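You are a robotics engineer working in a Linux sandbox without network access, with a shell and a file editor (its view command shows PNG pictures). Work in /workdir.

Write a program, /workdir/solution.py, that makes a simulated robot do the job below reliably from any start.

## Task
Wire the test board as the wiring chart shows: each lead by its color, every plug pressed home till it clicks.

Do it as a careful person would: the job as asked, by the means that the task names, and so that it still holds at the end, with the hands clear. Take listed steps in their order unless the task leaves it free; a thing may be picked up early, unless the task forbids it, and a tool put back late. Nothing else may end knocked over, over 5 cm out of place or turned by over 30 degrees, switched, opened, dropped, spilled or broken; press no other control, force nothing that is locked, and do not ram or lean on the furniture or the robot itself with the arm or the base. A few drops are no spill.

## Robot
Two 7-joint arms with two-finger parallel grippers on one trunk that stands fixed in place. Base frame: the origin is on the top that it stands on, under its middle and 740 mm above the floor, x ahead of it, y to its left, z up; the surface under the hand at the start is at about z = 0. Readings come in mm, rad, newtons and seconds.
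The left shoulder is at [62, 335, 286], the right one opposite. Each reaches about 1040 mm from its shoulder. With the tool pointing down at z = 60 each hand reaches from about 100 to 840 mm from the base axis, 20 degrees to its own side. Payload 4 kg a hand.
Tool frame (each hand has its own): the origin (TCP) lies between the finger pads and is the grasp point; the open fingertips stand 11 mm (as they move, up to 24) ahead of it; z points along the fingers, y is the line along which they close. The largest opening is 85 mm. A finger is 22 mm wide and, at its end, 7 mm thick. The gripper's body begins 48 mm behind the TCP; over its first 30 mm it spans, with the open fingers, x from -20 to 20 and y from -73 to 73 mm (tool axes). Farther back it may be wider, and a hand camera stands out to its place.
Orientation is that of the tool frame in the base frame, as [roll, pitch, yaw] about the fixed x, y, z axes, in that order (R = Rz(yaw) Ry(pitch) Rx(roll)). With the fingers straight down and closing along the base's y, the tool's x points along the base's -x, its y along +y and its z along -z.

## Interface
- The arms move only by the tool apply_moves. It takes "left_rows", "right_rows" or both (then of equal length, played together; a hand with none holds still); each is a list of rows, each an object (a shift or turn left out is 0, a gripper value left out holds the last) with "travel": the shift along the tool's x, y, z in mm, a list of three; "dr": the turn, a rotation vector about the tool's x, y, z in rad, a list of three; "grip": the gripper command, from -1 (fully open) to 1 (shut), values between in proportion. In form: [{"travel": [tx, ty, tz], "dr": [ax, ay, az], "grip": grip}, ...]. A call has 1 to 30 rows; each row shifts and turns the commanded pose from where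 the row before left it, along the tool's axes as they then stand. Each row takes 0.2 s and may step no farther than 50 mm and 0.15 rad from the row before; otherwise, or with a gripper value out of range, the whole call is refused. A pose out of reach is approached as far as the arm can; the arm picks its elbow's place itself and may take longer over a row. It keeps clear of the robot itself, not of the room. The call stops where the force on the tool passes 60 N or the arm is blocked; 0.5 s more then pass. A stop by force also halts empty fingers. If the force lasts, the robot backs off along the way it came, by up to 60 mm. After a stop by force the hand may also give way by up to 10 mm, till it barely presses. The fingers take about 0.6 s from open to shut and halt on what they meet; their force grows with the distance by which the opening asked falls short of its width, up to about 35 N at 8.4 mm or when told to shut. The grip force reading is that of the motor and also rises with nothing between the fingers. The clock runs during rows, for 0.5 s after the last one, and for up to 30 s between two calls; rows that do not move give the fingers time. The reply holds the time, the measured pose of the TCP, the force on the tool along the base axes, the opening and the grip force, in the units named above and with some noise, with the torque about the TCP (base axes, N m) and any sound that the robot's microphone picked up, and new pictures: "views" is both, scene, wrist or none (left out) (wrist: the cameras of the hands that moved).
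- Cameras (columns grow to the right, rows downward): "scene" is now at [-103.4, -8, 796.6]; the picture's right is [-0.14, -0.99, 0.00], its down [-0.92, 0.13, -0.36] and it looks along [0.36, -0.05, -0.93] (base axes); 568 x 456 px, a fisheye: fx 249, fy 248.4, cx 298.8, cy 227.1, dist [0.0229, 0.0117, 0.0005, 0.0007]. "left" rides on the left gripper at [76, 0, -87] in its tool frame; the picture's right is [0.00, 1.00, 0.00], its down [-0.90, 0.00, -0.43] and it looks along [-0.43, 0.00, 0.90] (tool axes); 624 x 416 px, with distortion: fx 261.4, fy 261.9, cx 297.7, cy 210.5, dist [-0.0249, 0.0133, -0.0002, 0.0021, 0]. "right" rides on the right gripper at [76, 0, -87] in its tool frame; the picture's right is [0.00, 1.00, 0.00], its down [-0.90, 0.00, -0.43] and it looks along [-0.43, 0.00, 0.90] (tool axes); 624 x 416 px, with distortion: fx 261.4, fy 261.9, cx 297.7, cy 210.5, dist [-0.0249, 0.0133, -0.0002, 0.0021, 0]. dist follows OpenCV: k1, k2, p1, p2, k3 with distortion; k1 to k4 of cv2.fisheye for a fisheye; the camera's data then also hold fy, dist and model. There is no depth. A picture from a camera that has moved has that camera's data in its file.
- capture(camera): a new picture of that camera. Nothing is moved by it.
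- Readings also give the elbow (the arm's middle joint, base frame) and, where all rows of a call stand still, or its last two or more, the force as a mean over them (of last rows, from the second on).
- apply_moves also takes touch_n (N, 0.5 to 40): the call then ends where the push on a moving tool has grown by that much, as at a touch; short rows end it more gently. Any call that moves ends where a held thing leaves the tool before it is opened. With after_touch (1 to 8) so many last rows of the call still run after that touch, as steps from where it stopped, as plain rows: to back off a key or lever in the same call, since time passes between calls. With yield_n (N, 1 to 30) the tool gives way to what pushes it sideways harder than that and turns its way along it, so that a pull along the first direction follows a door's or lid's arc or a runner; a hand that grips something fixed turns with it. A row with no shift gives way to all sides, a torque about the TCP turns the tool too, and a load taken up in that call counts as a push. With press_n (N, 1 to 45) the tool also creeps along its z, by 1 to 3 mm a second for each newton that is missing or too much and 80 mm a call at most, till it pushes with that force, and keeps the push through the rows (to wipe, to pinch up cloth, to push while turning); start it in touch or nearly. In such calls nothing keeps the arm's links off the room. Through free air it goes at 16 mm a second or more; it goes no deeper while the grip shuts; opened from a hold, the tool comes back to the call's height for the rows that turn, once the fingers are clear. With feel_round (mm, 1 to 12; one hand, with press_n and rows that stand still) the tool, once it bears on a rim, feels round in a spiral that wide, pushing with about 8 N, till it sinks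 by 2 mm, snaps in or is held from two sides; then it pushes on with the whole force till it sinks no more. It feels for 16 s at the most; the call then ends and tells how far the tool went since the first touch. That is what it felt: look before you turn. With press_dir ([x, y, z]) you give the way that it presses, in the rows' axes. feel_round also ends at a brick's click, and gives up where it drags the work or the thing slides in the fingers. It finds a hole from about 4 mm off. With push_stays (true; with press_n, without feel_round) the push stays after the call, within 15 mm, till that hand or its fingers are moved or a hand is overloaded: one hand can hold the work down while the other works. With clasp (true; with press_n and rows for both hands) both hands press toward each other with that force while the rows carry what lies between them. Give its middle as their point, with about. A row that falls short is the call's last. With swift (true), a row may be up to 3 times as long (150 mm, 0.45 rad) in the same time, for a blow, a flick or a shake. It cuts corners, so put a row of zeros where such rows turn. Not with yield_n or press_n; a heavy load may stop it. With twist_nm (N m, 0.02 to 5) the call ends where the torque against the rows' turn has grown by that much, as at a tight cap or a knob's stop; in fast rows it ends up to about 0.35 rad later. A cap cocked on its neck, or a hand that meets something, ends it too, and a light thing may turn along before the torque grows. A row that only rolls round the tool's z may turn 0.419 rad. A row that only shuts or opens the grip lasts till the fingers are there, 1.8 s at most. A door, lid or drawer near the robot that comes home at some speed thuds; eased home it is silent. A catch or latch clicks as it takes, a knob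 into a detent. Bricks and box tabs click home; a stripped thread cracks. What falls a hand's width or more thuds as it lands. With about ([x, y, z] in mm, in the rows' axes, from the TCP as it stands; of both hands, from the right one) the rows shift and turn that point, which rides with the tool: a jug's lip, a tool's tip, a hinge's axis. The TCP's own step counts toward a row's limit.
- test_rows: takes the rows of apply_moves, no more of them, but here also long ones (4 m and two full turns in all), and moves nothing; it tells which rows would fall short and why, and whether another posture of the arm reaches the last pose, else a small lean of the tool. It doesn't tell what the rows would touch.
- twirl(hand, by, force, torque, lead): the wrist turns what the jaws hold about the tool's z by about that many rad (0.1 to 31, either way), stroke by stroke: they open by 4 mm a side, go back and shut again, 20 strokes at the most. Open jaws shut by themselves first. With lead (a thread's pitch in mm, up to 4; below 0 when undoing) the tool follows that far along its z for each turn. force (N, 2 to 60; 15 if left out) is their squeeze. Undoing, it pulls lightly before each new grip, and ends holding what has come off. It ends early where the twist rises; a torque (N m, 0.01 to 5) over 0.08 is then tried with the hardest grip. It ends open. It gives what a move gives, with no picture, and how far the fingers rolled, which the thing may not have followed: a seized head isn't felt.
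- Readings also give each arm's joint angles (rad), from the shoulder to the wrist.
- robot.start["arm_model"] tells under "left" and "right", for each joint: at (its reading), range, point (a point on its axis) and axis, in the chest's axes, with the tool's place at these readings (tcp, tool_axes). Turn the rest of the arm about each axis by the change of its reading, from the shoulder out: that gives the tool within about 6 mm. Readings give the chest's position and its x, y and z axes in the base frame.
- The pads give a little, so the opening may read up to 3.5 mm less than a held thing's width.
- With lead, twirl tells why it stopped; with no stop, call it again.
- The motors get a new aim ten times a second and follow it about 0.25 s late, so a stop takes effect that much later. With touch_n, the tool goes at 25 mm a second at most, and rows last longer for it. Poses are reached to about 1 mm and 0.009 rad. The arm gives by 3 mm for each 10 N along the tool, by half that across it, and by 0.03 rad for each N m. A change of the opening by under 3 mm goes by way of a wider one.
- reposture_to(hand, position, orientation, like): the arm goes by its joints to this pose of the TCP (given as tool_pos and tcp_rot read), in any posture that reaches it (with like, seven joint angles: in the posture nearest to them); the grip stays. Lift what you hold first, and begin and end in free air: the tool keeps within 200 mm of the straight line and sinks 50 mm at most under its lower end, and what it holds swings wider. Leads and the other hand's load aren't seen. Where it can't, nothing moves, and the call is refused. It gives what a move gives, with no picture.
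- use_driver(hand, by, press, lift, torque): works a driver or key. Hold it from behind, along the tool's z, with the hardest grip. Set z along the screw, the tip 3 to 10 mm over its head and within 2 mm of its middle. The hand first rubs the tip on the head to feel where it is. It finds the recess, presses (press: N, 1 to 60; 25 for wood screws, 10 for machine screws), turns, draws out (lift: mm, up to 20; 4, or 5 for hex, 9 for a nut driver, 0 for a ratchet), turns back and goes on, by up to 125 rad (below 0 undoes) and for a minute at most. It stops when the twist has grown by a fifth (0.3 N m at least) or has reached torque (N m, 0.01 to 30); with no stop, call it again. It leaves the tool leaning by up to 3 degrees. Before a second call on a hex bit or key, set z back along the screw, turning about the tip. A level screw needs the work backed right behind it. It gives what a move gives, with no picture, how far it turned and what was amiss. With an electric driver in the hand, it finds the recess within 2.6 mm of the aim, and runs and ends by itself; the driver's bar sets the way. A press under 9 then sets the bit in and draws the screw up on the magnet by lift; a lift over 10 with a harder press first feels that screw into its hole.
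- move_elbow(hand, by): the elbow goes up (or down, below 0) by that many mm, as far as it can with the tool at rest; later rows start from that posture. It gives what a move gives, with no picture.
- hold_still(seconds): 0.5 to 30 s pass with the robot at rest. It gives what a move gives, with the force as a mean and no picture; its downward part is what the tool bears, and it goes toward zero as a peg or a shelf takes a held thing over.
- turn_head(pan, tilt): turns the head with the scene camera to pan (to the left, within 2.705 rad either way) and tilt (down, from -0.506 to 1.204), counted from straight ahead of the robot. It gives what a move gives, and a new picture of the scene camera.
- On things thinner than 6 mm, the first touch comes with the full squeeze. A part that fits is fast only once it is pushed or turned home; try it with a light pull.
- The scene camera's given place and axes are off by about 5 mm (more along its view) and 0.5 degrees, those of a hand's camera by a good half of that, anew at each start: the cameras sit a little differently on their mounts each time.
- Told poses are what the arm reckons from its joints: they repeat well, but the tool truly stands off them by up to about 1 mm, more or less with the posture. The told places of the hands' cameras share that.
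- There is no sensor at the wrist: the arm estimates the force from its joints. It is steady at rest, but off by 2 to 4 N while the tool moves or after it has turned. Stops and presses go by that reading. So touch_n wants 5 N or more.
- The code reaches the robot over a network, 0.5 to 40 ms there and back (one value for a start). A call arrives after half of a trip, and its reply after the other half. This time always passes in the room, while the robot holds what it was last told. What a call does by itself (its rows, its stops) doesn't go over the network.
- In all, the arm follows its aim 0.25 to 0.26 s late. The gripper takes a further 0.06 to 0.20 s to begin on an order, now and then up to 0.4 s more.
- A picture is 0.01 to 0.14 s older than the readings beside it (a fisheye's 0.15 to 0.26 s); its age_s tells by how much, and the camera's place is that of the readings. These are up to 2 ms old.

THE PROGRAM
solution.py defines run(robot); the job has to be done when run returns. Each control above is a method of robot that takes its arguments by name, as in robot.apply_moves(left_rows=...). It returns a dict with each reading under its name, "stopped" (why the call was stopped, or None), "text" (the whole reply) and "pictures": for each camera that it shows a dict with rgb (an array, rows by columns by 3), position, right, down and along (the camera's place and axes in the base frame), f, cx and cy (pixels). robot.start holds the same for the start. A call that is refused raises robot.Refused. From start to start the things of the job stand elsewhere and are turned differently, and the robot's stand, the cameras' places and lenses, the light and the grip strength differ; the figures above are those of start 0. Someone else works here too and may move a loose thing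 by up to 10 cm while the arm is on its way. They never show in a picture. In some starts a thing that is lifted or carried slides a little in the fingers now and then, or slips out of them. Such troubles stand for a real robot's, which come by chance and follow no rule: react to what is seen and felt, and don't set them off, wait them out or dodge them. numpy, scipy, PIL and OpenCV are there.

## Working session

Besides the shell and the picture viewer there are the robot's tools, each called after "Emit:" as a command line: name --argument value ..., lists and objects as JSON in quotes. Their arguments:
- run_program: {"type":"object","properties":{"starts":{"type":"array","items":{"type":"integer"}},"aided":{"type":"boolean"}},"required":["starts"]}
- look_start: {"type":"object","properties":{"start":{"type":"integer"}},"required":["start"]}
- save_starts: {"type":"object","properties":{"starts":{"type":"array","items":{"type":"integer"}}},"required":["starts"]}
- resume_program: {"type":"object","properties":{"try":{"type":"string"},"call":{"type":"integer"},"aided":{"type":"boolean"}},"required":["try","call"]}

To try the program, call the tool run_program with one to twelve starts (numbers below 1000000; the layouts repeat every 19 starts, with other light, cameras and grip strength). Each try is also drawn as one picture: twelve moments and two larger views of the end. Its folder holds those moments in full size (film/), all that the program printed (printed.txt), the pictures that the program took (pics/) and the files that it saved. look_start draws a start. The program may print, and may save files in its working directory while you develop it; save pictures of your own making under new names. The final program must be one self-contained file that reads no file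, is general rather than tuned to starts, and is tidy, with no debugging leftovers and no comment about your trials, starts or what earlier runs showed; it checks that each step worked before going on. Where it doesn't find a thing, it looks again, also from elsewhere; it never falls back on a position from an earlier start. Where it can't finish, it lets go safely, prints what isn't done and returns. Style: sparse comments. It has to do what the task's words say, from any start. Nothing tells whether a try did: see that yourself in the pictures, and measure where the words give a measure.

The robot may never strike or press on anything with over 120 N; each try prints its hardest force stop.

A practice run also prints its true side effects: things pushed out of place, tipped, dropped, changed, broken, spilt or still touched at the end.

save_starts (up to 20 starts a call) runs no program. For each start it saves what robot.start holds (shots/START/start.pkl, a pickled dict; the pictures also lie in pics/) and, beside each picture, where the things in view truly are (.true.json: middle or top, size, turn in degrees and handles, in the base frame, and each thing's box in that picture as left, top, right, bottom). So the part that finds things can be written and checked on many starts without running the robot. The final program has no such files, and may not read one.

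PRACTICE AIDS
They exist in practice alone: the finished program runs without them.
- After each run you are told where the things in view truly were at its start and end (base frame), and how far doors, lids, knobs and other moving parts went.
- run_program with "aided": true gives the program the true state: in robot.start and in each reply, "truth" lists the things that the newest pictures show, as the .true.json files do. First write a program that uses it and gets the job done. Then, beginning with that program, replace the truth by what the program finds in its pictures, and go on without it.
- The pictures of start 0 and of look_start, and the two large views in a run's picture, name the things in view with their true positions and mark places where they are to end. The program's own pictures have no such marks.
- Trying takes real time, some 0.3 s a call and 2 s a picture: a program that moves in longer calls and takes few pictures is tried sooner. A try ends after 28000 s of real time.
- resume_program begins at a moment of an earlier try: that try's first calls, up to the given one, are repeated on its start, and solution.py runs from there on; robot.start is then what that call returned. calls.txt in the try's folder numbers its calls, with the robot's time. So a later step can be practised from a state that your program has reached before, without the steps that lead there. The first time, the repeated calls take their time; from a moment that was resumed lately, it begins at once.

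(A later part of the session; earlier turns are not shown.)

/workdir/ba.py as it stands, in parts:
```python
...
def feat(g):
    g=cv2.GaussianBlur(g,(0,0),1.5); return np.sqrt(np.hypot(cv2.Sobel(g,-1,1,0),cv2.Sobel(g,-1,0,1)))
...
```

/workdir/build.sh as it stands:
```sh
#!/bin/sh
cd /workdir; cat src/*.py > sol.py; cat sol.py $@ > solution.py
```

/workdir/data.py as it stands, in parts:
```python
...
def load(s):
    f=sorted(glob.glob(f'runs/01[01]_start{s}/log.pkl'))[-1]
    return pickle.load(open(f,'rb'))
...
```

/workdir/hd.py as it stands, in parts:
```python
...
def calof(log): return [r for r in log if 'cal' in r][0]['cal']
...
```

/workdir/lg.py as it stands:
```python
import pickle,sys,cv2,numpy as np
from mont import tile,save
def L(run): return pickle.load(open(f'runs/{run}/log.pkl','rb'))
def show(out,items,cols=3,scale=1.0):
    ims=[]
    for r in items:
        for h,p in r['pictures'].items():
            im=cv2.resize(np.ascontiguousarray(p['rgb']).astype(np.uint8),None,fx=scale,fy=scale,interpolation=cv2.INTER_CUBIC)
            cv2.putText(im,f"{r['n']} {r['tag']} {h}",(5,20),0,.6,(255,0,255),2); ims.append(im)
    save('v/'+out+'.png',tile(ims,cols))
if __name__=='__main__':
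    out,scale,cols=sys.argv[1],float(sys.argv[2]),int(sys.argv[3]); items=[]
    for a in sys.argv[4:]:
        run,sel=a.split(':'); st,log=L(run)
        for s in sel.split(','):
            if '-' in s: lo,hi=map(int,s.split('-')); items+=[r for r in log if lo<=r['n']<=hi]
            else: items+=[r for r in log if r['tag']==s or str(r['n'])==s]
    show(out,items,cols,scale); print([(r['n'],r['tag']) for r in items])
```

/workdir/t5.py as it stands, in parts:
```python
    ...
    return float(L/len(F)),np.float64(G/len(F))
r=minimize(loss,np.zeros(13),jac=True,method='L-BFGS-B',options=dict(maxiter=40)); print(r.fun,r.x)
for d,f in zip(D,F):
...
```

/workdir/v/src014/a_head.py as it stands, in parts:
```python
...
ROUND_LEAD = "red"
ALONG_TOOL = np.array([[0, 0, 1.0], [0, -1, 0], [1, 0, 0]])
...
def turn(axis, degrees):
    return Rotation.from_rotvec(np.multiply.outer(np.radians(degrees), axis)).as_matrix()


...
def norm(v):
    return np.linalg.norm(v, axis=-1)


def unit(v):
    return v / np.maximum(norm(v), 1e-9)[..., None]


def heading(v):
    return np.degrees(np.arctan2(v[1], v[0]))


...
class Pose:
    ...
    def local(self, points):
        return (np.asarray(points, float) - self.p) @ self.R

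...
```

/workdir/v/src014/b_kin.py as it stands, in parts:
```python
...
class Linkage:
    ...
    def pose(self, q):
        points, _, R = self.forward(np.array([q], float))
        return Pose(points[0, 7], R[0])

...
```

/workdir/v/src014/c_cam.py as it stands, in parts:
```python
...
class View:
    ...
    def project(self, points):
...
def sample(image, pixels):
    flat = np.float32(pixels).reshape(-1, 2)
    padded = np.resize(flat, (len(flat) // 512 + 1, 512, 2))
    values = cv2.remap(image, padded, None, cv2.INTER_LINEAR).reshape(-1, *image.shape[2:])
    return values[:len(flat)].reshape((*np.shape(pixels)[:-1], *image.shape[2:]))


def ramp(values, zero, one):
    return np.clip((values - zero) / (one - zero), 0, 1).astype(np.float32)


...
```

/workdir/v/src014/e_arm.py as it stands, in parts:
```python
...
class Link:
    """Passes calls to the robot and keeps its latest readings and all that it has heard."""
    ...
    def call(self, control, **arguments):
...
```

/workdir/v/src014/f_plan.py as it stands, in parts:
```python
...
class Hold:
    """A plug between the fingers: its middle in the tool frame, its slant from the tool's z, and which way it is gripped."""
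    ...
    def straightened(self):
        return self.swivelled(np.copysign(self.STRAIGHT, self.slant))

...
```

View /workdir/v/a.png

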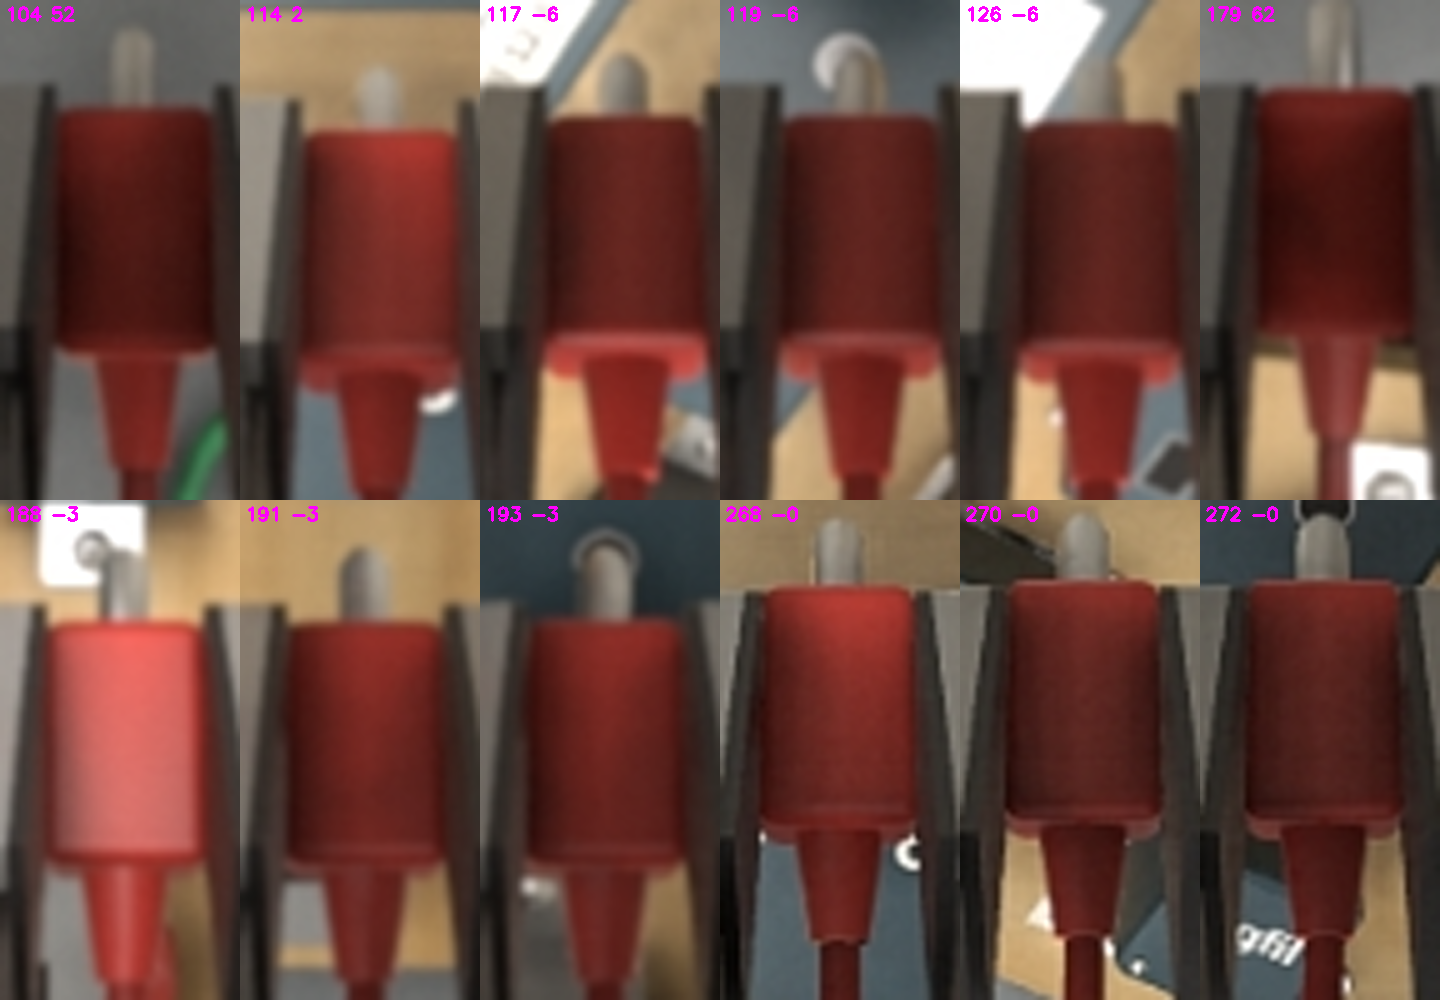

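```bash
cd /workdir && python3 hdata.py 012 013 014 && cat > t10.py <<'E'
from hd import *
D=pickle.load(open('v/holds.pkl','rb'))
B={}
for i,d in enumerate(D):
    if d['kind']==1 and d['run']>'014':
        if d['run'] not in B: B[d['run']]=calof(L(d['run'])[1])
        b=Pose(*B[d['run']][d['hand']][:2]); p=D[i-1]
        T=d['T']; back=7*unit(-T.R[:,0]*(1,1,0))
        Ht=Hold(d['H'].colour,d['m'],d['slant'],d['H'].wide); Ha=p['H'].straightened()
        c=lambda H:(T(H.tip+H.prong[2]*H.pose.R[:,2])-back)
        print(d['run'][9:],d['n'],d['H'].colour[:3],b.local(c(Ha))[:2].round(),round(heading(back)),'before',p['m'][[0,2]],round(p['slant']),'est',p['H'].middle[[0,2]],round(p['H'].slant),'| after',d['m'][[0,2]],round(d['slant']),'plan',Ha.middle[[0,2]],'meas',round(d['H'].slant),'pen %.1f'%((c(Ha)-c(Ht))@unit(back)))
E
python3 t10.py | sort -k3,3 -s
```

```text
673
0 130 [-4.  22.6 45.4 84.8] [ 1.8  1.3  8.5 16. ]
1 126 [-6.8 21.9 10.5 35.6] [1.1 1.4 7.3 7.3]
2 138 [-7.  21.9  9.4  1.4] [1.4 1.6 6.7 4.3]
3 133 [-7.  22.   9.4  1.1] [1.3 1.6 6.4 4.3]
0 260 blu [-6. 79.] 90 before [-2.1 24.2] 52 est [-4.1 23.9] 52 | after [-6.7 24.8] 9 plan [-7.4 22.8] meas 7 pen 2.1
0 296 blu [-27. 163.] 0 before [-3.1 22.9] 44 est [-5.4 23.3] 46 | after [-6.  22.4] 5 plan [-8.1 22.1] meas 7 pen 1.5
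1 151 blu [ 58. 179.] 90 before [-5.3 22. ] 44 est [-5.  21.8] 46 | after [-6.1 22.1] 12 plan [-7.2 20.7] meas 12 pen 3.1
1 189 blu [-26.  79.] 89 before [-3.9 20.9] 44 est [-5.  21.8] 44 | after [-5.2 19.8] 27 plan [-7.1 20.3] meas 20 pen 6.3
1 201 blu [-26.  79.] 90 before [-5.3 21.5] 26 est [-6.3 20.3] 27 | after [-5.2 19.6] 20 plan [-7.5 19.6] meas 17 pen 5.5
14 378 blu [-27. 163.] 0 before [-3.5 23.4] 44 est [-4.2 21.8] 44 | after [-5.6 23.4] 22 plan [-6.3 20.9] meas 17 pen 5.8
14 414 blu [11. 42.] 0 before [-1.6 23.2] 53 est [-1.7 22.4] 54 | after [-4.5 23.1] 24 plan [-4.7 21.4] meas 14 pen 5.2
3 153 blu [ 58. 179.] 90 before [-3.6 22.6] 44 est [-5.  23.3] 46 | after [-6.8 22.1] 3 plan [-7.9 22.3] meas 4 pen -0.5
3 189 blu [-26.  80.] 90 before [-2.2 21.8] 42 est [-3.8 21.8] 49 | after [-4.7 21.7] 8 plan [-6.1 20.3] meas 7 pen 2.2
4 153 blu [ 58. 179.] 90 before [-3.9 23. ] 44 est [-5.  21.8] 46 | after [-7.2 22.2] -2 plan [-7.2 20.7] meas -3 pen -2.4
4 190 blu [-5. 79.] 90 before [-4.6 22.1] 46 est [-6.6 23.3] 44 | after [-6.6 20.1] 0 plan [-9.1 21.5] meas 0 pen -0.5
6 179 blu [-5. 79.] 90 before [-3.8 22.9] 44 est [-4.6 21.8] 46 | after [-6.6 23. ] 16 plan [-6.8 20.8] meas 12 pen 3.7
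6 244 blu [-27. 163.] 0 before [-3.8 21.7] 45 est [-5.  21.8] 46 | after [-6.7 21.1] 5 plan [-7.2 20.7] meas 7 pen -0.0
8 151 blu [ 58. 179.] 90 before [-3.7 23.5] 44 est [-5.8 23.3] 46 | after [-7.2 22.5] -3 plan [-8.4 22. ] meas 0 pen -2.1
8 188 blu [-26.  79.] 90 before [-3.5 22.3] 44 est [-4.6 21.8] 49 | after [-6.3 21.4] 4 plan [-6.8 20.1] meas 7 pen 0.0
9 219 blu [-5. 79.] 90 before [-4.5 22.6] 44 est [-5.  23.3] 44 | after [-7.  21.8] 7 plan [-7.7 22.3] meas 7 pen 0.5
9 592 blu [ 62. 119.] -90 before [-4.4 20.9] 52 est [-6.2 23.3] 39 | after [-7.1 19.5] 18 plan [-8.8 21.9] meas 17 pen 3.4
9 658 blu [ 62. 119.] -90 before [-1.1 22.6] 62 est [-0.4 22.6] 62 | after [-5.1 23. ] 17 plan [-4.1 21.7] meas 14 pen 2.3
0 463 gre [ -44. -181.] -90 before [-4.6 22.9] 45 est [-6.2 23.3] 44 | after [-6.9 22.2] 14 plan [-8.7 21.9] meas 12 pen 3.8
0 499 gre [ 11. -63.] 0 before [-2.7 24. ] 51 est [-3.3 23.9] 52 | after [-7.  23.6] 9 plan [-6.8 23.1] meas 7 pen 0.6
1 359 gre [ -47. -180.] -90 before [-4.2 23.4] 52 est [-3.7 22.4] 52 | after [-6.1 22.5] 27 plan [-6.2 21.3] meas 22 pen 5.9
1 367 gre [ -47. -181.] -90 before [-6.1 22.5] 27 est [-7.  21.3] 22 | after [-7.  22.8] 16 plan [-8.1 20.8] meas 14 pen 4.4
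1 403 gre [-27. 135.] 0 before [-4.1 22.1] 41 est [-5.4 21.8] 44 | after [-6.1 21.9] 8 plan [-7.4 20.6] meas 10 pen 1.9
14 621 gre [ -48. -181.] -90 before [-4.3 22.7] 44 est [-4.6 21.8] 44 | after [-6.3 21.7] 28 plan [-6.7 20.9] meas 24 pen 6.2
14 629 gre [ -43. -181.] -90 before [-6.3 21.7] 28 est [-8.3 20.9] 24 | after [-7.2 22. ] 18 plan [-9.4 20.1] meas 14 pen 6.0
14 669 gre [ 78. -55.] -90 before [-3.5 22.3] 44 est [-4.2 21.8] 44 | after [-5.3 21.8] 24 plan [-6.4 20.5] meas 22 pen 5.8
14 677 gre [ 77. -55.] -90 before [-5.3 21.8] 24 est [-7.6 20.5] 22 | after [-6.3 21. ] 9 plan [-8.5 19.8] meas 10 pen 3.1
3 384 gre [ -43. -181.] -90 before [-3.2 24.7] 44 est [-5.  23.3] 44 | after [-7.7 25. ] 13 plan [-7.7 22.3] meas 10 pen 2.9
3 420 gre [94. 38.] 0 before [-2.6 25. ] 36 est [-5.7 25.9] 36 | after [-5.6 25.9] 12 plan [-9.  25.2] meas 10 pen 4.8
4 364 gre [ -47. -182.] -90 before [-3.2 21.7] 43 est [-5.  21.8] 44 | after [-5.7 21.2] 10 plan [-7.1 20.3] meas 10 pen 2.6
4 402 gre [-83.  42.] -180 before [-3.1 23.6] 44 est [-5.8 23.3] 42 | after [-7.  22.6] 3 plan [-8.4 22.3] meas 2 pen 0.1
6 475 gre [-83. -63.] -180 before [-1.8 23.7] 52 est [-2.5 22.4] 54 | after [-6.4 22.4] 11 plan [-5.2 21.5] meas 12 pen 0.5
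6 519 gre [94. 39.] 0 before [-1.3 22.7] 48 est [-2.1 22.4] 52 | after [-4.1 23.5] 10 plan [-4.9 21.8] meas 10 pen 2.3
8 386 gre [ -47. -182.] -90 before [-2.9 23.8] 44 est [-4.2 21.8] 44 | after [-6.2 22.7] 14 plan [-6.3 20.9] meas 12 pen 3.0
8 423 gre [-83. -63.] 180 before [-4.1 22.2] 46 est [-3.8 21.8] 49 | after [-6.4 20.9] 6 plan [-6.1 20.3] meas 4 pen -0.3
9 700 gre [78. 54.] 90 before [-2.3 23.1] 52 est [-4.1 23.9] 54 | after [-6.8 22.7] 4 plan [-7.4 22.6] meas 2 pen -0.5
9 857 gre [-84. -63.] -180 before [-0.6 21.8] 62 est [-2.  22.6] 62 | after [-6.6 22.7] 9 plan [-5.1 20.8] meas 7 pen 0.1
0 75 red [ -5. -79.] -90 before [-7.2 22.4] 44 est [-5.8 21.8] 44 | after [-9.  20.6] 17 plan [-7.7 20.5] meas 14 pen 1.5
0 113 red [50.  0.] -180 before [-5.8 21.5] 44 est [-5.  21.8] 46 | after [-8.  20.2] 26 plan [-7.2 20.7] meas 17 pen 3.7
0 190 red [ 77. -55.] -90 before [-4.8 23. ] 52 est [-4.1 22.4] 54 | after [-7.7 21.6] 11 plan [-6.4 20.9] meas 10 pen 0.3
1 76 red [ -27. -137.] 0 before [-5.3 22. ] 44 est [-4.2 21.8] 44 | after [-6.4 21.3] 15 plan [-6.3 20.9] meas 14 pen 2.2
1 112 red [49.  0.] -180 before [-6.3 21.4] 45 est [-6.6 23.3] 46 | after [-7.6 20.2] 24 plan [-9.  21.7] meas 20 pen 4.8
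14 75 red [ 11. -63.] 0 before [-4.9 22. ] 52 est [-2.9 22.4] 54 | after [-7.8 21.9] 24 plan [-5.5 21.4] meas 4 pen 2.4
14 114 red [ 50. -20.] 180 before [-7.2 21.5] 45 est [-4.6 21.8] 52 | after [-8.  20.3] 32 plan [-6.6 20.3] meas 2 pen 4.5
14 188 red [ 78. -55.] -90 before [-4.3 22.6] 60 est [-2.  22.6] 62 | after [-7.  21.9] 41 plan [-4.9 21.2] meas -3 pen 5.3
14 268 red [ 51. -19.] 180 before [-0.6 22.8] 67 est [ 0.9 22.2] 68 | after [-5.2 22.6] 38 plan [-2.8 22.3] meas 0 pen 4.6
14 718 red [ 77. -56.] -90 before [-1.9 26.3] 60 est [-2.7 25.8] 60 | after [-8.6 26.8] 15 plan [-7.6 24.8] meas 12 pen 2.1
3 76 red [ -5. -79.] -90 before [-4.2 23.2] 44 est [-4.2 21.8] 46 | after [-8.6 21.9] 10 plan [-6.5 20.9] meas 7 pen -0.7
3 114 red [ 78. -55.] -90 before [-3.1 22.3] 41 est [-4.6 23.3] 39 | after [-7.4 21.1] 9 plan [-7.2 22.7] meas 7 pen -0.3
4 75 red [-25. -80.] -90 before [-4.6 21.3] 44 est [-5.  21.8] 44 | after [-6.7 20.7] 10 plan [-7.  20.7] meas 7 pen 1.1
4 113 red [ 50. -19.] -180 before [-5.4 22.2] 44 est [-5.  21.8] 49 | after [-6.8 20.9] 10 plan [-7.  20.4] meas 10 pen 1.2
6 79 red [ 66. -55.] -90 before [-4.5 22.1] 52 est [-2.9 22.4] 54 | after [-9.2 22.4] 20 plan [-5.5 21.4] meas 14 pen 0.5
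6 124 red [ 78. -55.] -90 before [-8.9 24.2] 44 est [-7.2 24.7] 46 | after [-10.2  22.8] 12 plan [-10.1  23.1] meas 10 pen 1.2
8 76 red [ -27. -137.] 0 before [-4.8 22.6] 44 est [-3.8 21.8] 44 | after [-6.8 20.6] 15 plan [-6.  21.1] meas 12 pen 1.2
8 111 red [ 50. -39.] 180 before [-5.8 21.5] 55 est [-6.7 25.3] 50 | after [-7.6 19.8] 3 plan [-10.1  23.6] meas 4 pen -0.5
9 79 red [ -5. -79.] -90 before [-5.7 21.6] 44 est [-5.4 21.8] 46 | after [-7.5 19.7] 11 plan [-7.5 20.5] meas 10 pen 0.7
9 550 red [ 78. -56.] -90 before [-6.8 25.4] 52 est [-5.  25.7] 57 | after [-10.1  22.8] 15 plan [-9.3 23.4] meas 12 pen 1.1
1 244 whi [ -27. -165.] 0 before [-4.8 22.1] 44 est [-5.4 21.8] 46 | after [-6.6 21.3] 7 plan [-7.5 20.5] meas 7 pen 1.1
1 282 whi [ -47. -181.] -90 before [-2.8 21.6] 42 est [-4.6 21.8] 44 | after [-5.7 20.6] 19 plan [-6.8 20.5] meas 20 pen 4.2
14 455 whi [ -44. -180.] -90 before [-4.4 23.2] 44 est [-5.4 21.8] 49 | after [-7.2 22.3] 24 plan [-7.3 20.2] meas 20 pen 5.6
14 494 whi [ 78. -55.] -90 before [-4.7 20.9] 44 est [-4.6 21.8] 46 | after [-5.7 20.8] 26 plan [-6.8 20.3] meas 22 pen 5.9
14 502 whi [ 77. -55.] -90 before [-5.7 20.8] 26 est [-7.6 18.8] 22 | after [-6.3 20.1] 15 plan [-8.3 18.1] meas 12 pen 4.9
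3 229 whi [ -43. -181.] -90 before [-3.9 24. ] 44 est [-6.2 23.3] 49 | after [-7.6 22.5] 11 plan [-8.7 21.6] meas 10 pen 2.6
3 266 whi [ -47. -181.] -90 before [-2.3 23.1] 44 est [-3.8 21.8] 49 | after [-6.5 21.6] 13 plan [-6.1 20.3] meas 12 pen 1.9
4 237 whi [ -43. -181.] -90 before [-3.8 23. ] 44 est [-5.4 21.8] 42 | after [-6.9 21.6] 9 plan [-7.4 20.8] meas 7 pen 1.4
4 275 whi [ -27. -165.] 0 before [-3.2 23. ] 44 est [-5.  21.8] 44 | after [-5.6 22. ] 4 plan [-7.1 20.3] meas 7 pen 1.1
6 285 whi [ 78. -55.] -90 before [-5.2 21.9] 37 est [-6.5 20.8] 34 | after [-10.5  20.5] 30 plan [-7.9 19.9] meas 24 pen 3.6
6 294 whi [ 50. -39.] -180 before [-10.5  20.5] 30 est [-12.3  18.4] 24 | after [-11.5  18.3] 9 plan [-12.5  17. ] meas 10 pen 2.0
6 337 whi [ -27. -151.] 0 before [-5.1 22.3] 47 est [-7.4 21.8] 52 | after [-7.5 22.7] 3 plan [-8.5 19.2] meas 2 pen 1.0
8 227 whi [ -44. -181.] -90 before [-4.  23.2] 44 est [-4.2 21.8] 46 | after [-5.7 21.9] 15 plan [-6.5 20.9] meas 12 pen 3.5
8 264 whi [ -27. -165.] 0 before [-3.6 20.5] 44 est [-5.  21.8] 44 | after [-5.8 20.9] 9 plan [-7.  20.7] meas 7 pen 1.8
9 340 whi [ 78. -55.] -90 before [-4.3 21.6] 44 est [-5.4 21.8] 46 | after [-7.  21.1] 8 plan [-7.5 20.5] meas 10 pen 1.0
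9 379 whi [ 10. -42.] 0 before [-6.  21.1] 37 est [-7.3 20.8] 34 | after [-7.8 18.9] 8 plan [-8.6 19.7] meas 10 pen 0.7
0 383 yel [-43. 180.] 90 before [-3.2 24.1] 44 est [-5.  23.3] 44 | after [-5.9 23.1] 4 plan [-7.7 22.3] meas 4 pen 1.0
0 420 yel [-83.  21.] -180 before [-2.8 23.8] 44 est [-3.8 23.3] 46 | after [-7.1 23.9] 4 plan [-6.8 22.6] meas 4 pen -0.7
1 459 yel [-48. 179.] 89 before [-3.8 21.9] 52 est [-3.3 22.4] 54 | after [-5.3 22.3] 22 plan [-5.8 21.2] meas 20 pen 5.1
1 478 yel [ 42. 163.] 180 before [-5.7 21.8] 22 est [-6.2 21.2] 22 | after [-6.6 22.4] 6 plan [-7.3 20.8] meas 4 pen 1.0
1 514 yel [78. 55.] 90 before [-3.3 22.3] 44 est [-3.8 23.3] 46 | after [-5.3 23.4] 13 plan [-6.8 22.6] meas 12 pen 3.4
14 541 yel [-43. 179.] 90 before [-3.2 23.6] 44 est [-5.  23.3] 44 | after [-6.4 23. ] 9 plan [-7.7 22.3] meas 7 pen 2.1
14 579 yel [78. 55.] 90 before [-3.5 22.6] 44 est [-4.2 21.8] 46 | after [-5.7 21.6] 9 plan [-6.5 20.5] meas 10 pen 1.9
3 307 yel [-43. 180.] 90 before [-2.9 23.3] 52 est [-2.9 22.4] 54 | after [-7.  22.7] 13 plan [-5.5 21.4] meas 12 pen 1.0
3 344 yel [78. 55.] 90 before [-3.7 21.5] 43 est [-5.4 21.8] 49 | after [-5.8 20.9] 3 plan [-7.4 19.8] meas 2 pen 0.6
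6 373 yel [-27. 163.] 0 before [-3.2 23.5] 44 est [-3.4 21.8] 44 | after [-6.8 23.9] 9 plan [-5.6 21.1] meas 10 pen 0.8
6 428 yel [77. 54.] 90 before [-2.6 23.2] 51 est [-2.9 22.4] 54 | after [-6.5 22.8] 12 plan [-5.6 20.9] meas 12 pen 1.4
8 307 yel [-43. 180.] 90 before [-3.8 22.7] 44 est [-5.8 23.3] 44 | after [-6.2 21.6] 4 plan [-8.4 22.1] meas 7 pen 0.8
8 346 yel [78. 55.] 90 before [-3.1 20.9] 40 est [-4.2 21.8] 42 | after [-4.9 20.1] 2 plan [-6.4 20.7] meas 2 pen -0.4
9 426 yel [ 58. 179.] 90 before [-4.2 22.6] 44 est [-5.4 23.3] 46 | after [-6.4 21.7] 1 plan [-8.1 22.1] meas 4 pen -0.5
9 464 yel [78. 55.] 90 before [-3.9 21.8] 44 est [-4.6 21.8] 46 | after [-6.6 20.4] 5 plan [-6.8 20.3] meas 4 pen -0.4
```

```bash
cd /workdir && sed -n '106,116p' runs/014_start14/calls.txt | cut -c1-200; for s in 0 1 3 4 6 8 9 14; do echo -n "$s: "; grep -o '^ *\[ *[-0-9. ]*\] [0-9.]*' runs/014_start$s/printed.txt | awk '{gsub(/[\[\]]/," "); printf "%.1f/%s ", sqrt($1*$1+$2*$2),$4}'; echo; done
cat > e4.py <<'E'

def debug(*a): pass
def run(robot):
    np.set_printoptions(precision=1,suppress=True)
    link=Link(robot)
    def pose(): return Pose(link.readings['right_tool_pos'],Rotation.from_euler('xyz',link.readings['right_tcp_rot']).as_matrix())
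    R=pose().R; ahead=unit(R[:,0]*(1,1,0))@R
    def go(tag,d=0,grip=None,n=2):
        rows=[{'travel':(d*ahead/n).tolist()} for _ in range(n)]+[{},{}]
        if grip is not None: rows[0]['grip']=grip
        r=link.call('apply_moves',right_rows=rows,views='wrist'); T=pose()
        t=min([t for t in r['truth'] if t['name']=='red plug'],key=lambda t:norm(T.p-t['centre']))
        print(tag,T.p,'lean %.1f'%np.degrees(np.arccos(-T.R[2,2])),t['centre'],T.local(t['centre']),t['tilt'],r['right_wrist_force'],r['right_grip_force'],r['right_finger_gap'])
    go('end'); go('wait',n=10); go('push2',2); go('push2',2); go('push2',2); go('wait',n=10); go('tight',grip=1); go('back3',-3); go('back3',-3); go('back6',-6)
E
./build.sh e4.py
```

```text
106 233.6 s reposture_to
107 236.5 s reposture_to
108 237.6 s apply_moves
109 239.2 s apply_moves
110 240.3 s apply_moves
111 242.5 s apply_moves
112 243.9 s apply_moves
113 245.8 s apply_moves
114 246.6 s apply_moves
115 249.1 s reposture_to
116 250.6 s reposture_to
0: 3.9/8.9 4.6/9.0 2.9/9.0 3.8/9.0 3.7/9.3 0.9/9.0 2.5/8.7 2.9/9.2 1.8/8.8 
1: 6.8/9.6 3.0/9.4 5.1/9.2 9.3/12.0 5.8/12.0 3.5/9.0 5.8/9.3 5.9/11.8 5.2/9.5 3.4/9.0 5.4/9.5 5.4/9.7 4.3/9.4 
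3: 4.8/11.5 4.4/10.9 2.7/11.3 2.5/10.4 5.7/11.2 4.1/11.2 5.7/10.5 2.8/11.8 4.4/10.2 5.8/10.4 
4: 4.4/7.9 3.0/8.1 3.6/8.4 3.3/8.1 2.1/8.4 2.5/8.4 6.1/8.5 0.8/8.3 
6: 1.7/8.5 0.9/8.3 1.8/7.7 4.1/7.5 2.9/7.9 3.3/8.3 1.4/7.7 4.4/7.6 1.6/7.9 2.1/7.7 0.9/8.2 
8: 4.6/7.6 1.4/7.5 1.5/6.8 2.0/7.0 2.1/7.8 4.8/7.7 4.5/7.4 3.9/7.0 1.7/8.0 1.7/7.5 
9: 2.2/6.7 2.7/7.1 1.8/6.6 1.5/7.5 4.4/7.5 2.6/7.3 3.2/7.1 2.3/7.6 4.1/7.0 1.2/7.3 2.7/7.0 
14: 4.9/11.6 4.9/11.4 6.5/11.8 5.4/11.2 6.7/11.3 5.9/11.6 5.5/11.5 6.4/10.8 4.6/11.9 5.9/12.1 4.4/11.7 7.1/10.8 7.5/12.1 5.9/11.7 4.2/11.6 3.0/10.6 
```

Emit:
resume_program --try "014_start14" --call 111 --aided true

```text
start 14: the program ran to its end; ended at 260 s after 10 calls; force stops 0; side effects: wire red lead b is still touched; picture: runs/015_start14/film.png
truly, at the start (base frame, mm): red lead middle [495.0, -347.0, 3.0]; red plug middle [380.0, -333.0, 7.0], turned -67.0 degrees; red plug middle [396.0, -372.0, 7.0], turned -67.0 degrees; yellow lead middle [240.0, 295.0, 3.0]; yellow plug middle [135.0, 247.0, 7.0], turned -55.0 degrees; yellow plug middle [160.0, 212.0, 7.0], turned -55.0 degrees; green lead middle [302.0, -252.0, 3.0]; green plug middle [186.0, -241.0, 7.0], turned -79.0 degrees; green plug middle [194.0, -283.0, 7.0], turned -79.0 degrees; blue lead middle [446.0, 356.0, 3.0]; blue plug middle [336.0, 325.0, 7.0], turned -64.0 degrees; blue plug middle [354.0, 287.0, 7.0], turned -64.0 degrees; white lead middle [322.0, -539.0, 3.0]; white plug middle [248.0, -451.0, 7.0], turned -129.0 degrees; wiring chart middle [592.0, -113.0, 133.0], turned -83.0 degrees
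truly, at the end (base frame, mm): red lead middle [314.0, -8.0, 114.0]; red plug middle [325.0, -84.0, 55.0], turned -90.0 degrees; red plug middle [388.0, -41.0, 55.0], turned 90.0 degrees; yellow lead middle [240.0, 295.0, 3.0]; yellow plug middle [135.0, 247.0, 7.0], turned -55.0 degrees; yellow plug middle [160.0, 212.0, 7.0], turned -55.0 degrees; green lead middle [302.0, -252.0, 3.0]; green plug middle [186.0, -241.0, 7.0], turned -79.0 degrees; green plug middle [194.0, -283.0, 7.0], turned -79.0 degrees; blue lead middle [446.0, 356.0, 3.0]; blue plug middle [336.0, 325.0, 7.0], turned -64.0 degrees; blue plug middle [354.0, 287.0, 7.0], turned -64.0 degrees; white plug middle [248.0, -451.0, 7.0], turned -129.0 degrees; white plug middle [221.0, -484.0, 7.0], turned -129.0 degrees; wiring chart middle [592.0, -113.0, 133.0], turned -83.0 degrees; green gear middle [240.0, 550.0, 6.0], turned 46.0 degrees
end [390.1 -40.6  75. ] lean 24.5 [392.0, -40.0, 53.0] [-7.4 -0.6 20.8] 57 [-4.7, -2.1, -1.3] 10.9 16.1
wait [390.2 -40.5  75.1] lean 24.5 [392.0, -40.0, 53.0] [-7.5 -0.5 20.9] 57 [-4.6, -2.2, -1.5] 11.5 16.1
push2 [390.8 -40.5  75.7] lean 24.4 [392.0, -41.0, 54.0] [-7.9  0.5 20.3] 54 [-6.6, -2.3, -0.4] 11.5 16.1
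push2 [392.6 -40.5  76. ] lean 24.4 [393.0, -40.0, 55.0] [-8.3 -0.5 19.3] 49 [-7.6, -2.7, 1.6] 10.8 16.1
push2 [395.5 -40.2  76.4] lean 24.5 [395.0, -40.0, 56.0] [-8.9 -0.2 18.4] 40 [-5.9, -1.6, 2.3] 11.7 16.1
wait [395.5 -40.1  76.2] lean 24.5 [395.0, -40.0, 56.0] [-8.8 -0.1 18.2] 40 [-5.6, -1.4, 2.6] 11.3 16.1
tight [395.6 -40.2  76.1] lean 24.4 [395.0, -40.0, 56.0] [-8.9 -0.2 18.1] 40 [-6.5, -0.9, 3.3] 32.4 16.1
back3 [395.2 -40.2  76.1] lean 24.8 [395.0, -40.0, 56.0] [-8.6 -0.1 18.2] 40 [-2.3, -0.7, 1.0] 33.0 16.1
back3 [394.2 -40.9  76.1] lean 25.0 [394.0, -41.0, 56.0] [-8.7  0.1 18.1] 40 [0.7, -1.7, 0.6] 33.0 16.1
back6 [388.5 -41.   75.7] lean 25.0 [388.0, -41.0, 55.0] [-9.2 -0.  18.6] 40 [0.8, -0.2, -1.3] 33.0 16.1
```

```bash
cd /workdir && cat > t11.py <<'E'
from hd import *
D=pickle.load(open('v/holds.pkl','rb'))
def feats(self,view,tool,middles,slants):
    logs=np.log(view.rgb.astype(np.float32)+15)
    down,across=(cv2.Sobel(logs,cv2.CV_32F,*o,ksize=1) for o in ((0,1),(1,0)))
    out=np.cross(Y,unit((self.middle-tool.local(view.pose.p))*(1,0,1)))
    turns=turn(Y,slants)@ALONG_TOOL
    def edge(x,z,beyond,ys,slope=down):
        points=(middles+turns@(x,0,z)+beyond*out)[:,None]+np.outer(ys,Y)
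        steep=norm(sample(slope,view.project(tool(points))))
        return 0.1+(steep/(steep+0.25)).mean(1)
    length,half,thick=self.body-1.3
    sides=(0.7-half,half-0.7)
    red=self.colour==ROUND_LEAD
    F={}
    F['prong']=np.log(edge(17,0,0.9,(0,)) if red else edge(22,self.prong[2]-2,1.8,(-1.5,0,1.5)))
    F['prongB']=np.log(edge(18.5,0,2.5,(0,)) if red else edge(24,self.prong[2]-1,0,(-1.5,0,1.5)))
    F['front']=np.log(edge(length,thick,0.2,(-5,-2,2,5)))
    F['collar']=np.log(edge(-23,2.3,-0.4,(0,)))
    F['step']=np.log(edge(-23,0,-0.8,(-2.4,2.4)))
    F['back']=np.log(np.where(slants<50,edge(-length,-thick,-1.8,sides),edge(-length,thick,-2,sides)))
    F['ridge']=np.log(edge(-length,thick,-0.5,(-5,5)))
    F['sleeve']=np.max([edge(x,5.9+0.15*x,-1.1,(0,)) for x in (-14,-16,-18,-20)],0)
    F['flank']=np.log(np.mean([edge(x,0,-1,(-5.9-0.15*x,5.9+0.15*x),across) for x in (-17,-19,-21)],0))
    F['flank2']=np.log(edge(-14,0,-1,(-3.8,3.8),across))
    F['cable']=np.log(edge(-26,0,-1,(-2,2),across))
    F['top']=np.max([edge(x,thick+1.3,-1,(-3,3)) for x in (-7,-5,-3,-1,1)],0)
    F['rear']=np.max([edge(-12,z,-1,sides) for z in (-3,-1,1,3)],0)*ramp(slants,35,20)
    F['rear0']=ramp(slants,35,20)
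    F['stem']=np.log(edge(17,0,0,(-2.5,2.5),across) if red else edge(21,self.prong[2]-1,-1,(-self.prong[1]+.5,self.prong[1]-.5),across))
    F['beyond']=np.max([edge(x,2,-1,(0,)) for x in (-26,-28,-30)],0)
    F['sl']=slants/30; F['sl2']=(slants/30)**2
    return F
dx,dz,sl=np.mgrid[-6:6.1:0.4,-1.5:1.6:1.5,-25:78:2.5].reshape(3,-1)
A=[]
for d in D:
    H=Hold(d['H'].colour,d['m'],d['slant'],d['H'].wide)
    F=feats(H,d['view'],d['T'],d['m']+np.outer(dx,X)+np.outer(dz,Z),sl); A.append(np.float32(list(F.values())).T)
pickle.dump((list(F),np.array(A),dx,dz,sl,np.array([d['slant'] for d in D]),[(d['run'],d['n'],d['H'].colour,d['kind']) for d in D]),open('v/feat.pkl','wb'))
E
time python3 t11.py; cat > t12.py <<'E'
import pickle,numpy as np,sys
from scipy.optimize import minimize
from scipy.special import logsumexp
np.set_printoptions(precision=2,suppress=True,linewidth=200)
names,A,dx,dz,sl,ts,ids=pickle.load(open('v/feat.pkl','rb'))
tol=np.float32(-0.5*((sl[None]-ts[:,None])/2.5)**2-0.5*(dx/2.)**2)
def fit(use,show=False):
    B=np.ascontiguousarray(A[:,:,[names.index(u) for u in use]])
    def f(w):
        s=B@np.float32(w); l=logsumexp(s,1); t=s+tol; lt=logsumexp(t,1)
        p=np.exp(s-l[:,None])-np.exp(t-lt[:,None])
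        return float((l-lt).mean())+0.002*w@w,np.float64(p.reshape(-1)@B.reshape(-1,B.shape[2]))/len(B)+0.004*w
    r=minimize(f,np.zeros(len(use)),jac=True,method='L-BFGS-B',options=dict(maxiter=40))
    k=(B@np.float32(r.x)).argmax(1); e=sl[k]-ts
    print('%.3f'%r.fun,dict(zip(use,r.x.round(1).tolist())),'bad',(abs(e)>7).sum(),(abs(e)>12).sum(),'bias %.1f sd %.1f'%(np.median(e),e[abs(e)<12].std()),'dx',(dx[k]+.76*dz[k]).mean().round(2))
    if show: print([(ids[i][0][2:],*ids[i][1:],round(ts[i]),round(e[i])) for i in np.where(abs(e)>7)[0]])
for a in sys.argv[1:]: fit(names if a=='all' else a.split(','),a==sys.argv[-1])
E
time python3 t12.py prong,front,collar,back,sleeve all
```

```text
1.721 {'prong': 1.3, 'front': 4.7, 'collar': 4.4, 'back': 5.2, 'sleeve': -4.1} bad 130 103 bias 0.5 sd 2.9 dx -0.35
1.380 {'prong': 0.1, 'prongB': 1.9, 'front': 4.7, 'collar': 3.6, 'step': 0.2, 'back': 3.6, 'ridge': 2.8, 'sleeve': -2.7, 'flank': 0.9, 'flank2': 0.6, 'cable': -0.5, 'top': -2.0, 'rear': 1.3, 'rear0': -0.1, 'stem': 1.4, 'beyond': -0.5, 'sl': 0.1, 'sl2': -0.5} bad 50 35 bias 0.4 sd 2.6 dx -0.65
[('2_start0', 286, 'red', 0, 49, -49), ('2_start8', 243, 'red', 0, 52, -55), ('2_start8', 287, 'red', 0, 36, -41), ('2_start8', 417, 'green', 3, 5, 13), ('2_start8', 436, 'green', 0, 52, -54), ('3_start10', 454, 'green', 2, 8, 10), ('3_start14', 65, 'red', 0, 52, -7), ('3_start14', 512, 'green', 3, 4, 13), ('3_start3', 145, 'red', 0, 43, -46), ('3_start6', 69, 'red', 0, 53, -8), ('3_start8', 67, 'red', 0, 43, 12), ('3_start8', 102, 'red', 0, 48, -53), ('3_start9', 69, 'red', 0, 44, 11), ('3_start9', 576, 'green', 0, 44, 8), ('3_start9', 588, 'green', 2, 0, 7), ('3_start9', 615, 'green', 2, 63, -13), ('3_start9', 624, 'green', 2, 92, -84), ('3_start9', 627, 'green', 2, 91, -46), ('4_start0',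 148, 'red', 3, 42, 8), ('4_start1', 103, 'red', 0, 45, -47), ('4_start1', 249, 'white', 3, 7, 16), ('4_start14', 179, 'red', 0, 60, -65), ('4_start14', 259, 'red', 0, 67, -69), ('4_start14', 272, 'red', 3, 37, 13), ('4_start3', 180, 'blue', 0, 42, 8), ('4_start4', 158, 'blue', 3, -2, 14), ('4_start4', 181, 'blue', 0, 46, 9), ('4_start4', 265, 'white', 0, 44, 9), ('4_start4', 356, 'green', 0, 43, 7), ('4_start6', 114, 'red', 0, 44, -49), ('4_start6', 297, 'white', 2, 10, 23), ('4_start6', 341, 'white', 3, 3, 15), ('4_start6', 431, 'yellow', 2, 9, 9), ('4_start8', 67, 'red', 0, 44, 9), ('4_start8', 102, 'red', 0, 55, -57), ('4_start9', 70, 'red', 0, 44, -49), ('4_start9', 127, 'red', 0, 57, -35), ('4_start9', 148, 'red', 0, 68, -53), ('4_start9', 370, 'white', 0, 37, -39), ('4_start9', 383, 'white', 3, 9, 64), ('4_start9', 390, 'white', 2, 9, 31), ('4_start9', 392, 'white', 3, 9, 16), ('4_start9', 541, 'red', 0, 52, -57), ('4_start9', 595, 'blue', 2, 40, 10), ('4_start9', 597, 'blue', 3, 40, 13), ('4_start9', 607, 'blue', 3, 50, 7), ('4_start9', 614, 'blue', 2, 80, -40), ('4_start9', 616, 'blue', 2, 80, -78), ('4_start9', 618, 'blue', 3, 80, -83), ('4_start9', 625, 'blue', 2, 94, -81)]
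real	0m33.137s
user	0m27.501s
sys	0m4.124s

real	0m9.741s
user	0m12.432s
sys	0m2.008s
```

```bash
cd /workdir && python3 - <<'E'
s=open('t11.py').read()
s=s.replace("    F['sl']=slants/30;","""    def apart(x,z,y0,y):
        points=(middles+turns@(x,0,z)-out)[:,None]+np.outer((y0,-y0,y,-y),Y)
        c=sample(logs,view.project(tool(points))); c=c-.7*c.mean(-1,keepdims=True); steep=norm(c[:,:2]-c[:,2:])
        return 0.1+(steep/(steep+0.25)).mean(1)
    F['waist']=np.log(apart(-27,0,0,2.9))
    F['waist2']=np.log(apart(-30,0,0,2.9))
    F['belly']=np.log(apart(-20,0,2,5))
    F['face']=np.max([edge(x,thick+1.3,-1,(0,)) for x in (-8,-6,-4,-2,0,2,4)],0)
    F['sl']=slants/30;""")
s=s.replace("edge(18.5,0,2.5,(0,)) if red else edge(24,self.prong[2]-1,0,(-1.5,0,1.5))","edge(18.5,0,1.9,(0,)) if red else edge(24,self.prong[2]-1,0,(-1.5,0,1.5))")
s=s.replace("edge(17,0,0.9,(0,)) if red else edge(22,self.prong[2]-2,1.8,(-1.5,0,1.5))","edge(18.5,0,2.8,(0,)) if red else edge(24,self.prong[2],0,(-1.5,0,1.5))")
s=s.replace("for d in D:\n","D=[d for d in D if d['slant']<72]\nfor d in D:\n")
open('t11.py','w').write(s)
E
python3 t11.py; python3 t12.py prong,front,collar,back,sleeve,ridge,stem,waist,face prongB,front,collar,back,sleeve,ridge,stem,waist,face prongB,front,collar,back,sleeve,ridge,stem,waist,belly,face all
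```

```text
1.370 {'prong': 1.5, 'front': 4.9, 'collar': 4.2, 'back': 4.1, 'sleeve': -3.3, 'ridge': 1.7, 'stem': 1.4, 'waist': 1.7, 'face': -4.1} bad 60 40 bias 0.5 sd 2.8 dx -0.55
1.295 {'prongB': 2.1, 'front': 4.7, 'collar': 4.1, 'back': 4.1, 'sleeve': -3.3, 'ridge': 1.6, 'stem': 1.4, 'waist': 1.7, 'face': -4.1} bad 54 39 bias 0.8 sd 2.5 dx -0.53
1.289 {'prongB': 2.1, 'front': 4.7, 'collar': 4.1, 'back': 4.1, 'sleeve': -3.2, 'ridge': 1.5, 'stem': 1.3, 'waist': 1.5, 'belly': 1.2, 'face': -4.1} bad 49 35 bias 0.7 sd 2.5 dx -0.54
1.188 {'prong': -0.6, 'prongB': 2.5, 'front': 4.4, 'collar': 3.7, 'step': 0.4, 'back': 3.6, 'ridge': 2.6, 'sleeve': -2.6, 'flank': 0.5, 'flank2': 0.7, 'cable': -1.0, 'top': -1.2, 'rear': 0.9, 'rear0': -0.3, 'stem': 1.4, 'beyond': -0.2, 'waist': 1.1, 'waist2': 0.7, 'belly': 0.9, 'face': -2.3, 'sl': 0.2, 'sl2': -0.8} bad 31 23 bias 0.5 sd 2.5 dx -0.63
[('2_start0', 286, 'red', 0, 49, -46), ('2_start8', 243, 'red', 0, 52, -55), ('2_start8', 417, 'green', 3, 5, 10), ('2_start8', 436, 'green', 0, 52, -54), ('3_start10', 454, 'green', 2, 8, 7), ('3_start3', 145, 'red', 0, 43, -43), ('3_start3', 559, 'yellow', 2, 66, -19), ('3_start8', 102, 'red', 0, 48, -53), ('3_start9', 588, 'green', 2, 0, 7), ('3_start9', 615, 'green', 2, 63, -13), ('4_start1', 103, 'red', 0, 45, -47), ('4_start1', 249, 'white', 3, 7, 16), ('4_start14', 179, 'red', 0, 60, -63), ('4_start14', 259, 'red', 0, 67, -69), ('4_start14', 708, 'red', 0, 60, -58), ('4_start3', 180, 'blue', 0, 42, 8), ('4_start4', 265, 'white', 0, 44, 9), ('4_start6', 114, 'red', 0, 44, -49), ('4_start6', 297, 'white', 2, 10, 23), ('4_start6', 431, 'yellow', 2, 9, 9), ('4_start8', 102, 'red', 0, 55, -57), ('4_start8', 230, 'white', 2, 15, 23), ('4_start9', 70, 'red', 0, 44, -49), ('4_start9', 127, 'red', 0, 57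, -62), ('4_start9', 148, 'red', 0, 68, -51), ('4_start9', 370, 'white', 0, 37, -9), ('4_start9', 381, 'white', 2, 9, 14), ('4_start9', 390, 'white', 2, 9, 31), ('4_start9', 541, 'red', 0, 52, -54), ('4_start9', 597, 'blue', 3, 40, 13), ('4_start9', 607, 'blue', 3, 50, 7)]
```

```bash
cd /workdir && cat > t13.py <<'E'
import pickle,numpy as np,sys
names,A,dx,dz,sl,ts,ids=pickle.load(open('v/feat.pkl','rb'))
kind=np.array([i[3] for i in ids]); prior=np.where(kind==0,ts+np.random.default_rng(0).normal(size=len(ts))*4,7)
for W in (dict(prongB=2,front=4.7,collar=4,back=4,sleeve=-3.2,ridge=2,stem=1.4,face=-4),dict(prongB=2,front=4.7,collar=4,back=4,sleeve=-3.2,ridge=2,stem=1.4,face=-4,waist=1.6),dict(prongB=2,front=4.7,collar=4,back=4,sleeve=-3.2,ridge=2,stem=1.4,face=-4,waist=1.6,belly=1.2),dict(prongB=2,front=4.7,collar=4,back=4,sleeve=-3.2,ridge=2,stem=1.4,face=-4,flank=1.2)):
  s=A@np.float32([W.get(n,0) for n in names])
  for pw in (2,3,4):
    k=(s-pw*(1+(kind==0))[:,None]*np.hypot(1,(sl-prior[:,None])/15)-(dx/5)**2).argmax(1); e=sl[k]-ts
    print(len(W),pw,(abs(e)>7).sum(),(abs(e)>12).sum(),e[abs(e)<12].std().round(2),e.mean().round(1),[(ids[i][0][9:],ids[i][1],ids[i][3],round(ts[i]),round(e[i])) for i in np.where(abs(e)>10)[0]][:12])
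E
python3 t13.py
```

```text
8 2 35 27 2.41 -1.4 [('8', 417, 3, 5, 13), ('3', 544, 2, 63, -66), ('3', 546, 3, 63, -68), ('3', 557, 2, 66, -71), ('3', 559, 2, 66, -69), ('3', 561, 3, 66, -71), ('3', 572, 2, 68, -70), ('9', 600, 2, 45, -50), ('9', 615, 2, 63, -13), ('0', 133, 3, 31, -39), ('0', 144, 2, 38, -38), ('0', 146, 2, 39, -44)]
8 3 45 37 2.39 -2.3 [('8', 417, 3, 5, 13), ('3', 542, 2, 63, -66), ('3', 544, 2, 63, -66), ('3', 546, 3, 63, -68), ('3', 557, 2, 66, -71), ('3', 559, 2, 66, -69), ('3', 561, 3, 66, -71), ('3', 572, 2, 68, -70), ('9', 600, 2, 45, -50), ('9', 602, 2, 44, -54), ('9', 604, 3, 44, -52), ('9', 615, 2, 63, -53)]
8 4 54 45 2.33 -3.1 [('8', 417, 3, 5, 13), ('3', 542, 2, 63, -66), ('3', 544, 2, 63, -66), ('3', 546, 3, 63, -65), ('3', 557, 2, 66, -71), ('3', 559, 2, 66, -69), ('3', 561, 3, 66, -71), ('3', 572, 2, 68, -70), ('9', 600, 2, 45, -50), ('9', 602, 2, 44, -54), ('9', 604, 3, 44, -52), ('9', 615, 2, 63, -53)]
9 2 33 24 2.42 -1.1 [('8', 417, 3, 5, 13), ('3', 544, 2, 63, -66), ('3', 546, 3, 63, -68), ('3', 557, 2, 66, -71), ('3', 559, 2, 66, -69), ('3', 561, 3, 66, -71), ('3', 572, 2, 68, -70), ('9', 615, 2, 63, -13), ('0', 133, 3, 31, -39), ('0', 144, 2, 38, -43), ('0', 146, 2, 39, -44), ('0', 148, 3, 42, -47)]
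9 3 41 34 2.37 -2.1 [('8', 417, 3, 5, 13), ('3', 542, 2, 63, -66), ('3', 544, 2, 63, -66), ('3', 546, 3, 63, -68), ('3', 557, 2, 66, -71), ('3', 559, 2, 66, -69), ('3', 561, 3, 66, -71), ('3', 572, 2, 68, -70), ('9', 600, 2, 45, -50), ('9', 602, 2, 44, -54), ('9', 604, 3, 44, -52), ('9', 615, 2, 63, -53)]
9 4 48 40 2.36 -2.8 [('8', 417, 3, 5, 13), ('3', 542, 2, 63, -66), ('3', 544, 2, 63, -66), ('3', 546, 3, 63, -65), ('3', 557, 2, 66, -71), ('3', 559, 2, 66, -69), ('3', 561, 3, 66, -71), ('3', 572, 2, 68, -70), ('9', 600, 2, 45, -50), ('9', 602, 2, 44, -54), ('9', 604, 3, 44, -52), ('9', 615, 2, 63, -56)]
10 2 30 22 2.41 -0.9 [('8', 417, 3, 5, 13), ('3', 544, 2, 63, -66), ('3', 557, 2, 66, -71), ('3', 559, 2, 66, -69), ('3', 561, 3, 66, -71), ('3', 572, 2, 68, -70), ('9', 615, 2, 63, -56), ('0', 133, 3, 31, -39), ('0', 144, 2, 38, -38), ('0', 146, 2, 39, -44), ('0', 148, 3, 42, -47), ('0', 159, 2, 50, -55)]
10 3 39 32 2.33 -1.9 [('8', 417, 3, 5, 13), ('3', 542, 2, 63, -66), ('3', 544, 2, 63, -66), ('3', 546, 3, 63, -65), ('3', 557, 2, 66, -71), ('3', 559, 2, 66, -69), ('3', 561, 3, 66, -71), ('3', 572, 2, 68, -70), ('9', 600, 2, 45, -50), ('9', 602, 2, 44, -54), ('9', 615, 2, 63, -56), ('0', 131, 2, 31, -26)]
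10 4 48 42 2.3 -2.7 [('8', 417, 3, 5, 13), ('3', 542, 2, 63, -66), ('3', 544, 2, 63, -66), ('3', 546, 3, 63, -65), ('3', 557, 2, 66, -68), ('3', 559, 2, 66, -69), ('3', 561, 3, 66, -71), ('3', 572, 2, 68, -70), ('9', 600, 2, 45, -50), ('9', 602, 2, 44, -54), ('9', 604, 3, 44, -52), ('9', 615, 2, 63, -56)]
9 2 30 20 2.44 -0.7 [('8', 417, 3, 5, 13), ('3', 557, 2, 66, -71), ('3', 559, 2, 66, -69), ('3', 561, 3, 66, -71), ('3', 572, 2, 68, -70), ('9', 615, 2, 63, -13), ('0', 144, 2, 38, -38), ('0', 146, 2, 39, -44), ('0', 148, 3, 42, -47), ('0', 159, 2, 50, -55), ('14', 117, 2, 32, -39), ('14', 156, 2, 40, -45)]
9 3 42 34 2.36 -2.0 [('8', 417, 3, 5, 13), ('3', 542, 2, 63, -66), ('3', 544, 2, 63, -66), ('3', 546, 3, 63, -68), ('3', 557, 2, 66, -71), ('3', 559, 2, 66, -69), ('3', 561, 3, 66, -71), ('3', 572, 2, 68, -70), ('9', 600, 2, 45, -50), ('9', 602, 2, 44, -54), ('9', 604, 3, 44, -52), ('9', 615, 2, 63, -53)]
9 4 48 39 2.38 -2.6 [('8', 417, 3, 5, 13), ('3', 542, 2, 63, -66), ('3', 544, 2, 63, -66), ('3', 546, 3, 63, -65), ('3', 557, 2, 66, -71), ('3', 559, 2, 66, -69), ('3', 561, 3, 66, -71), ('3', 572, 2, 68, -70), ('9', 600, 2, 45, -50), ('9', 602, 2, 44, -54), ('9', 604, 3, 44, -52), ('9', 615, 2, 63, -53)]
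```

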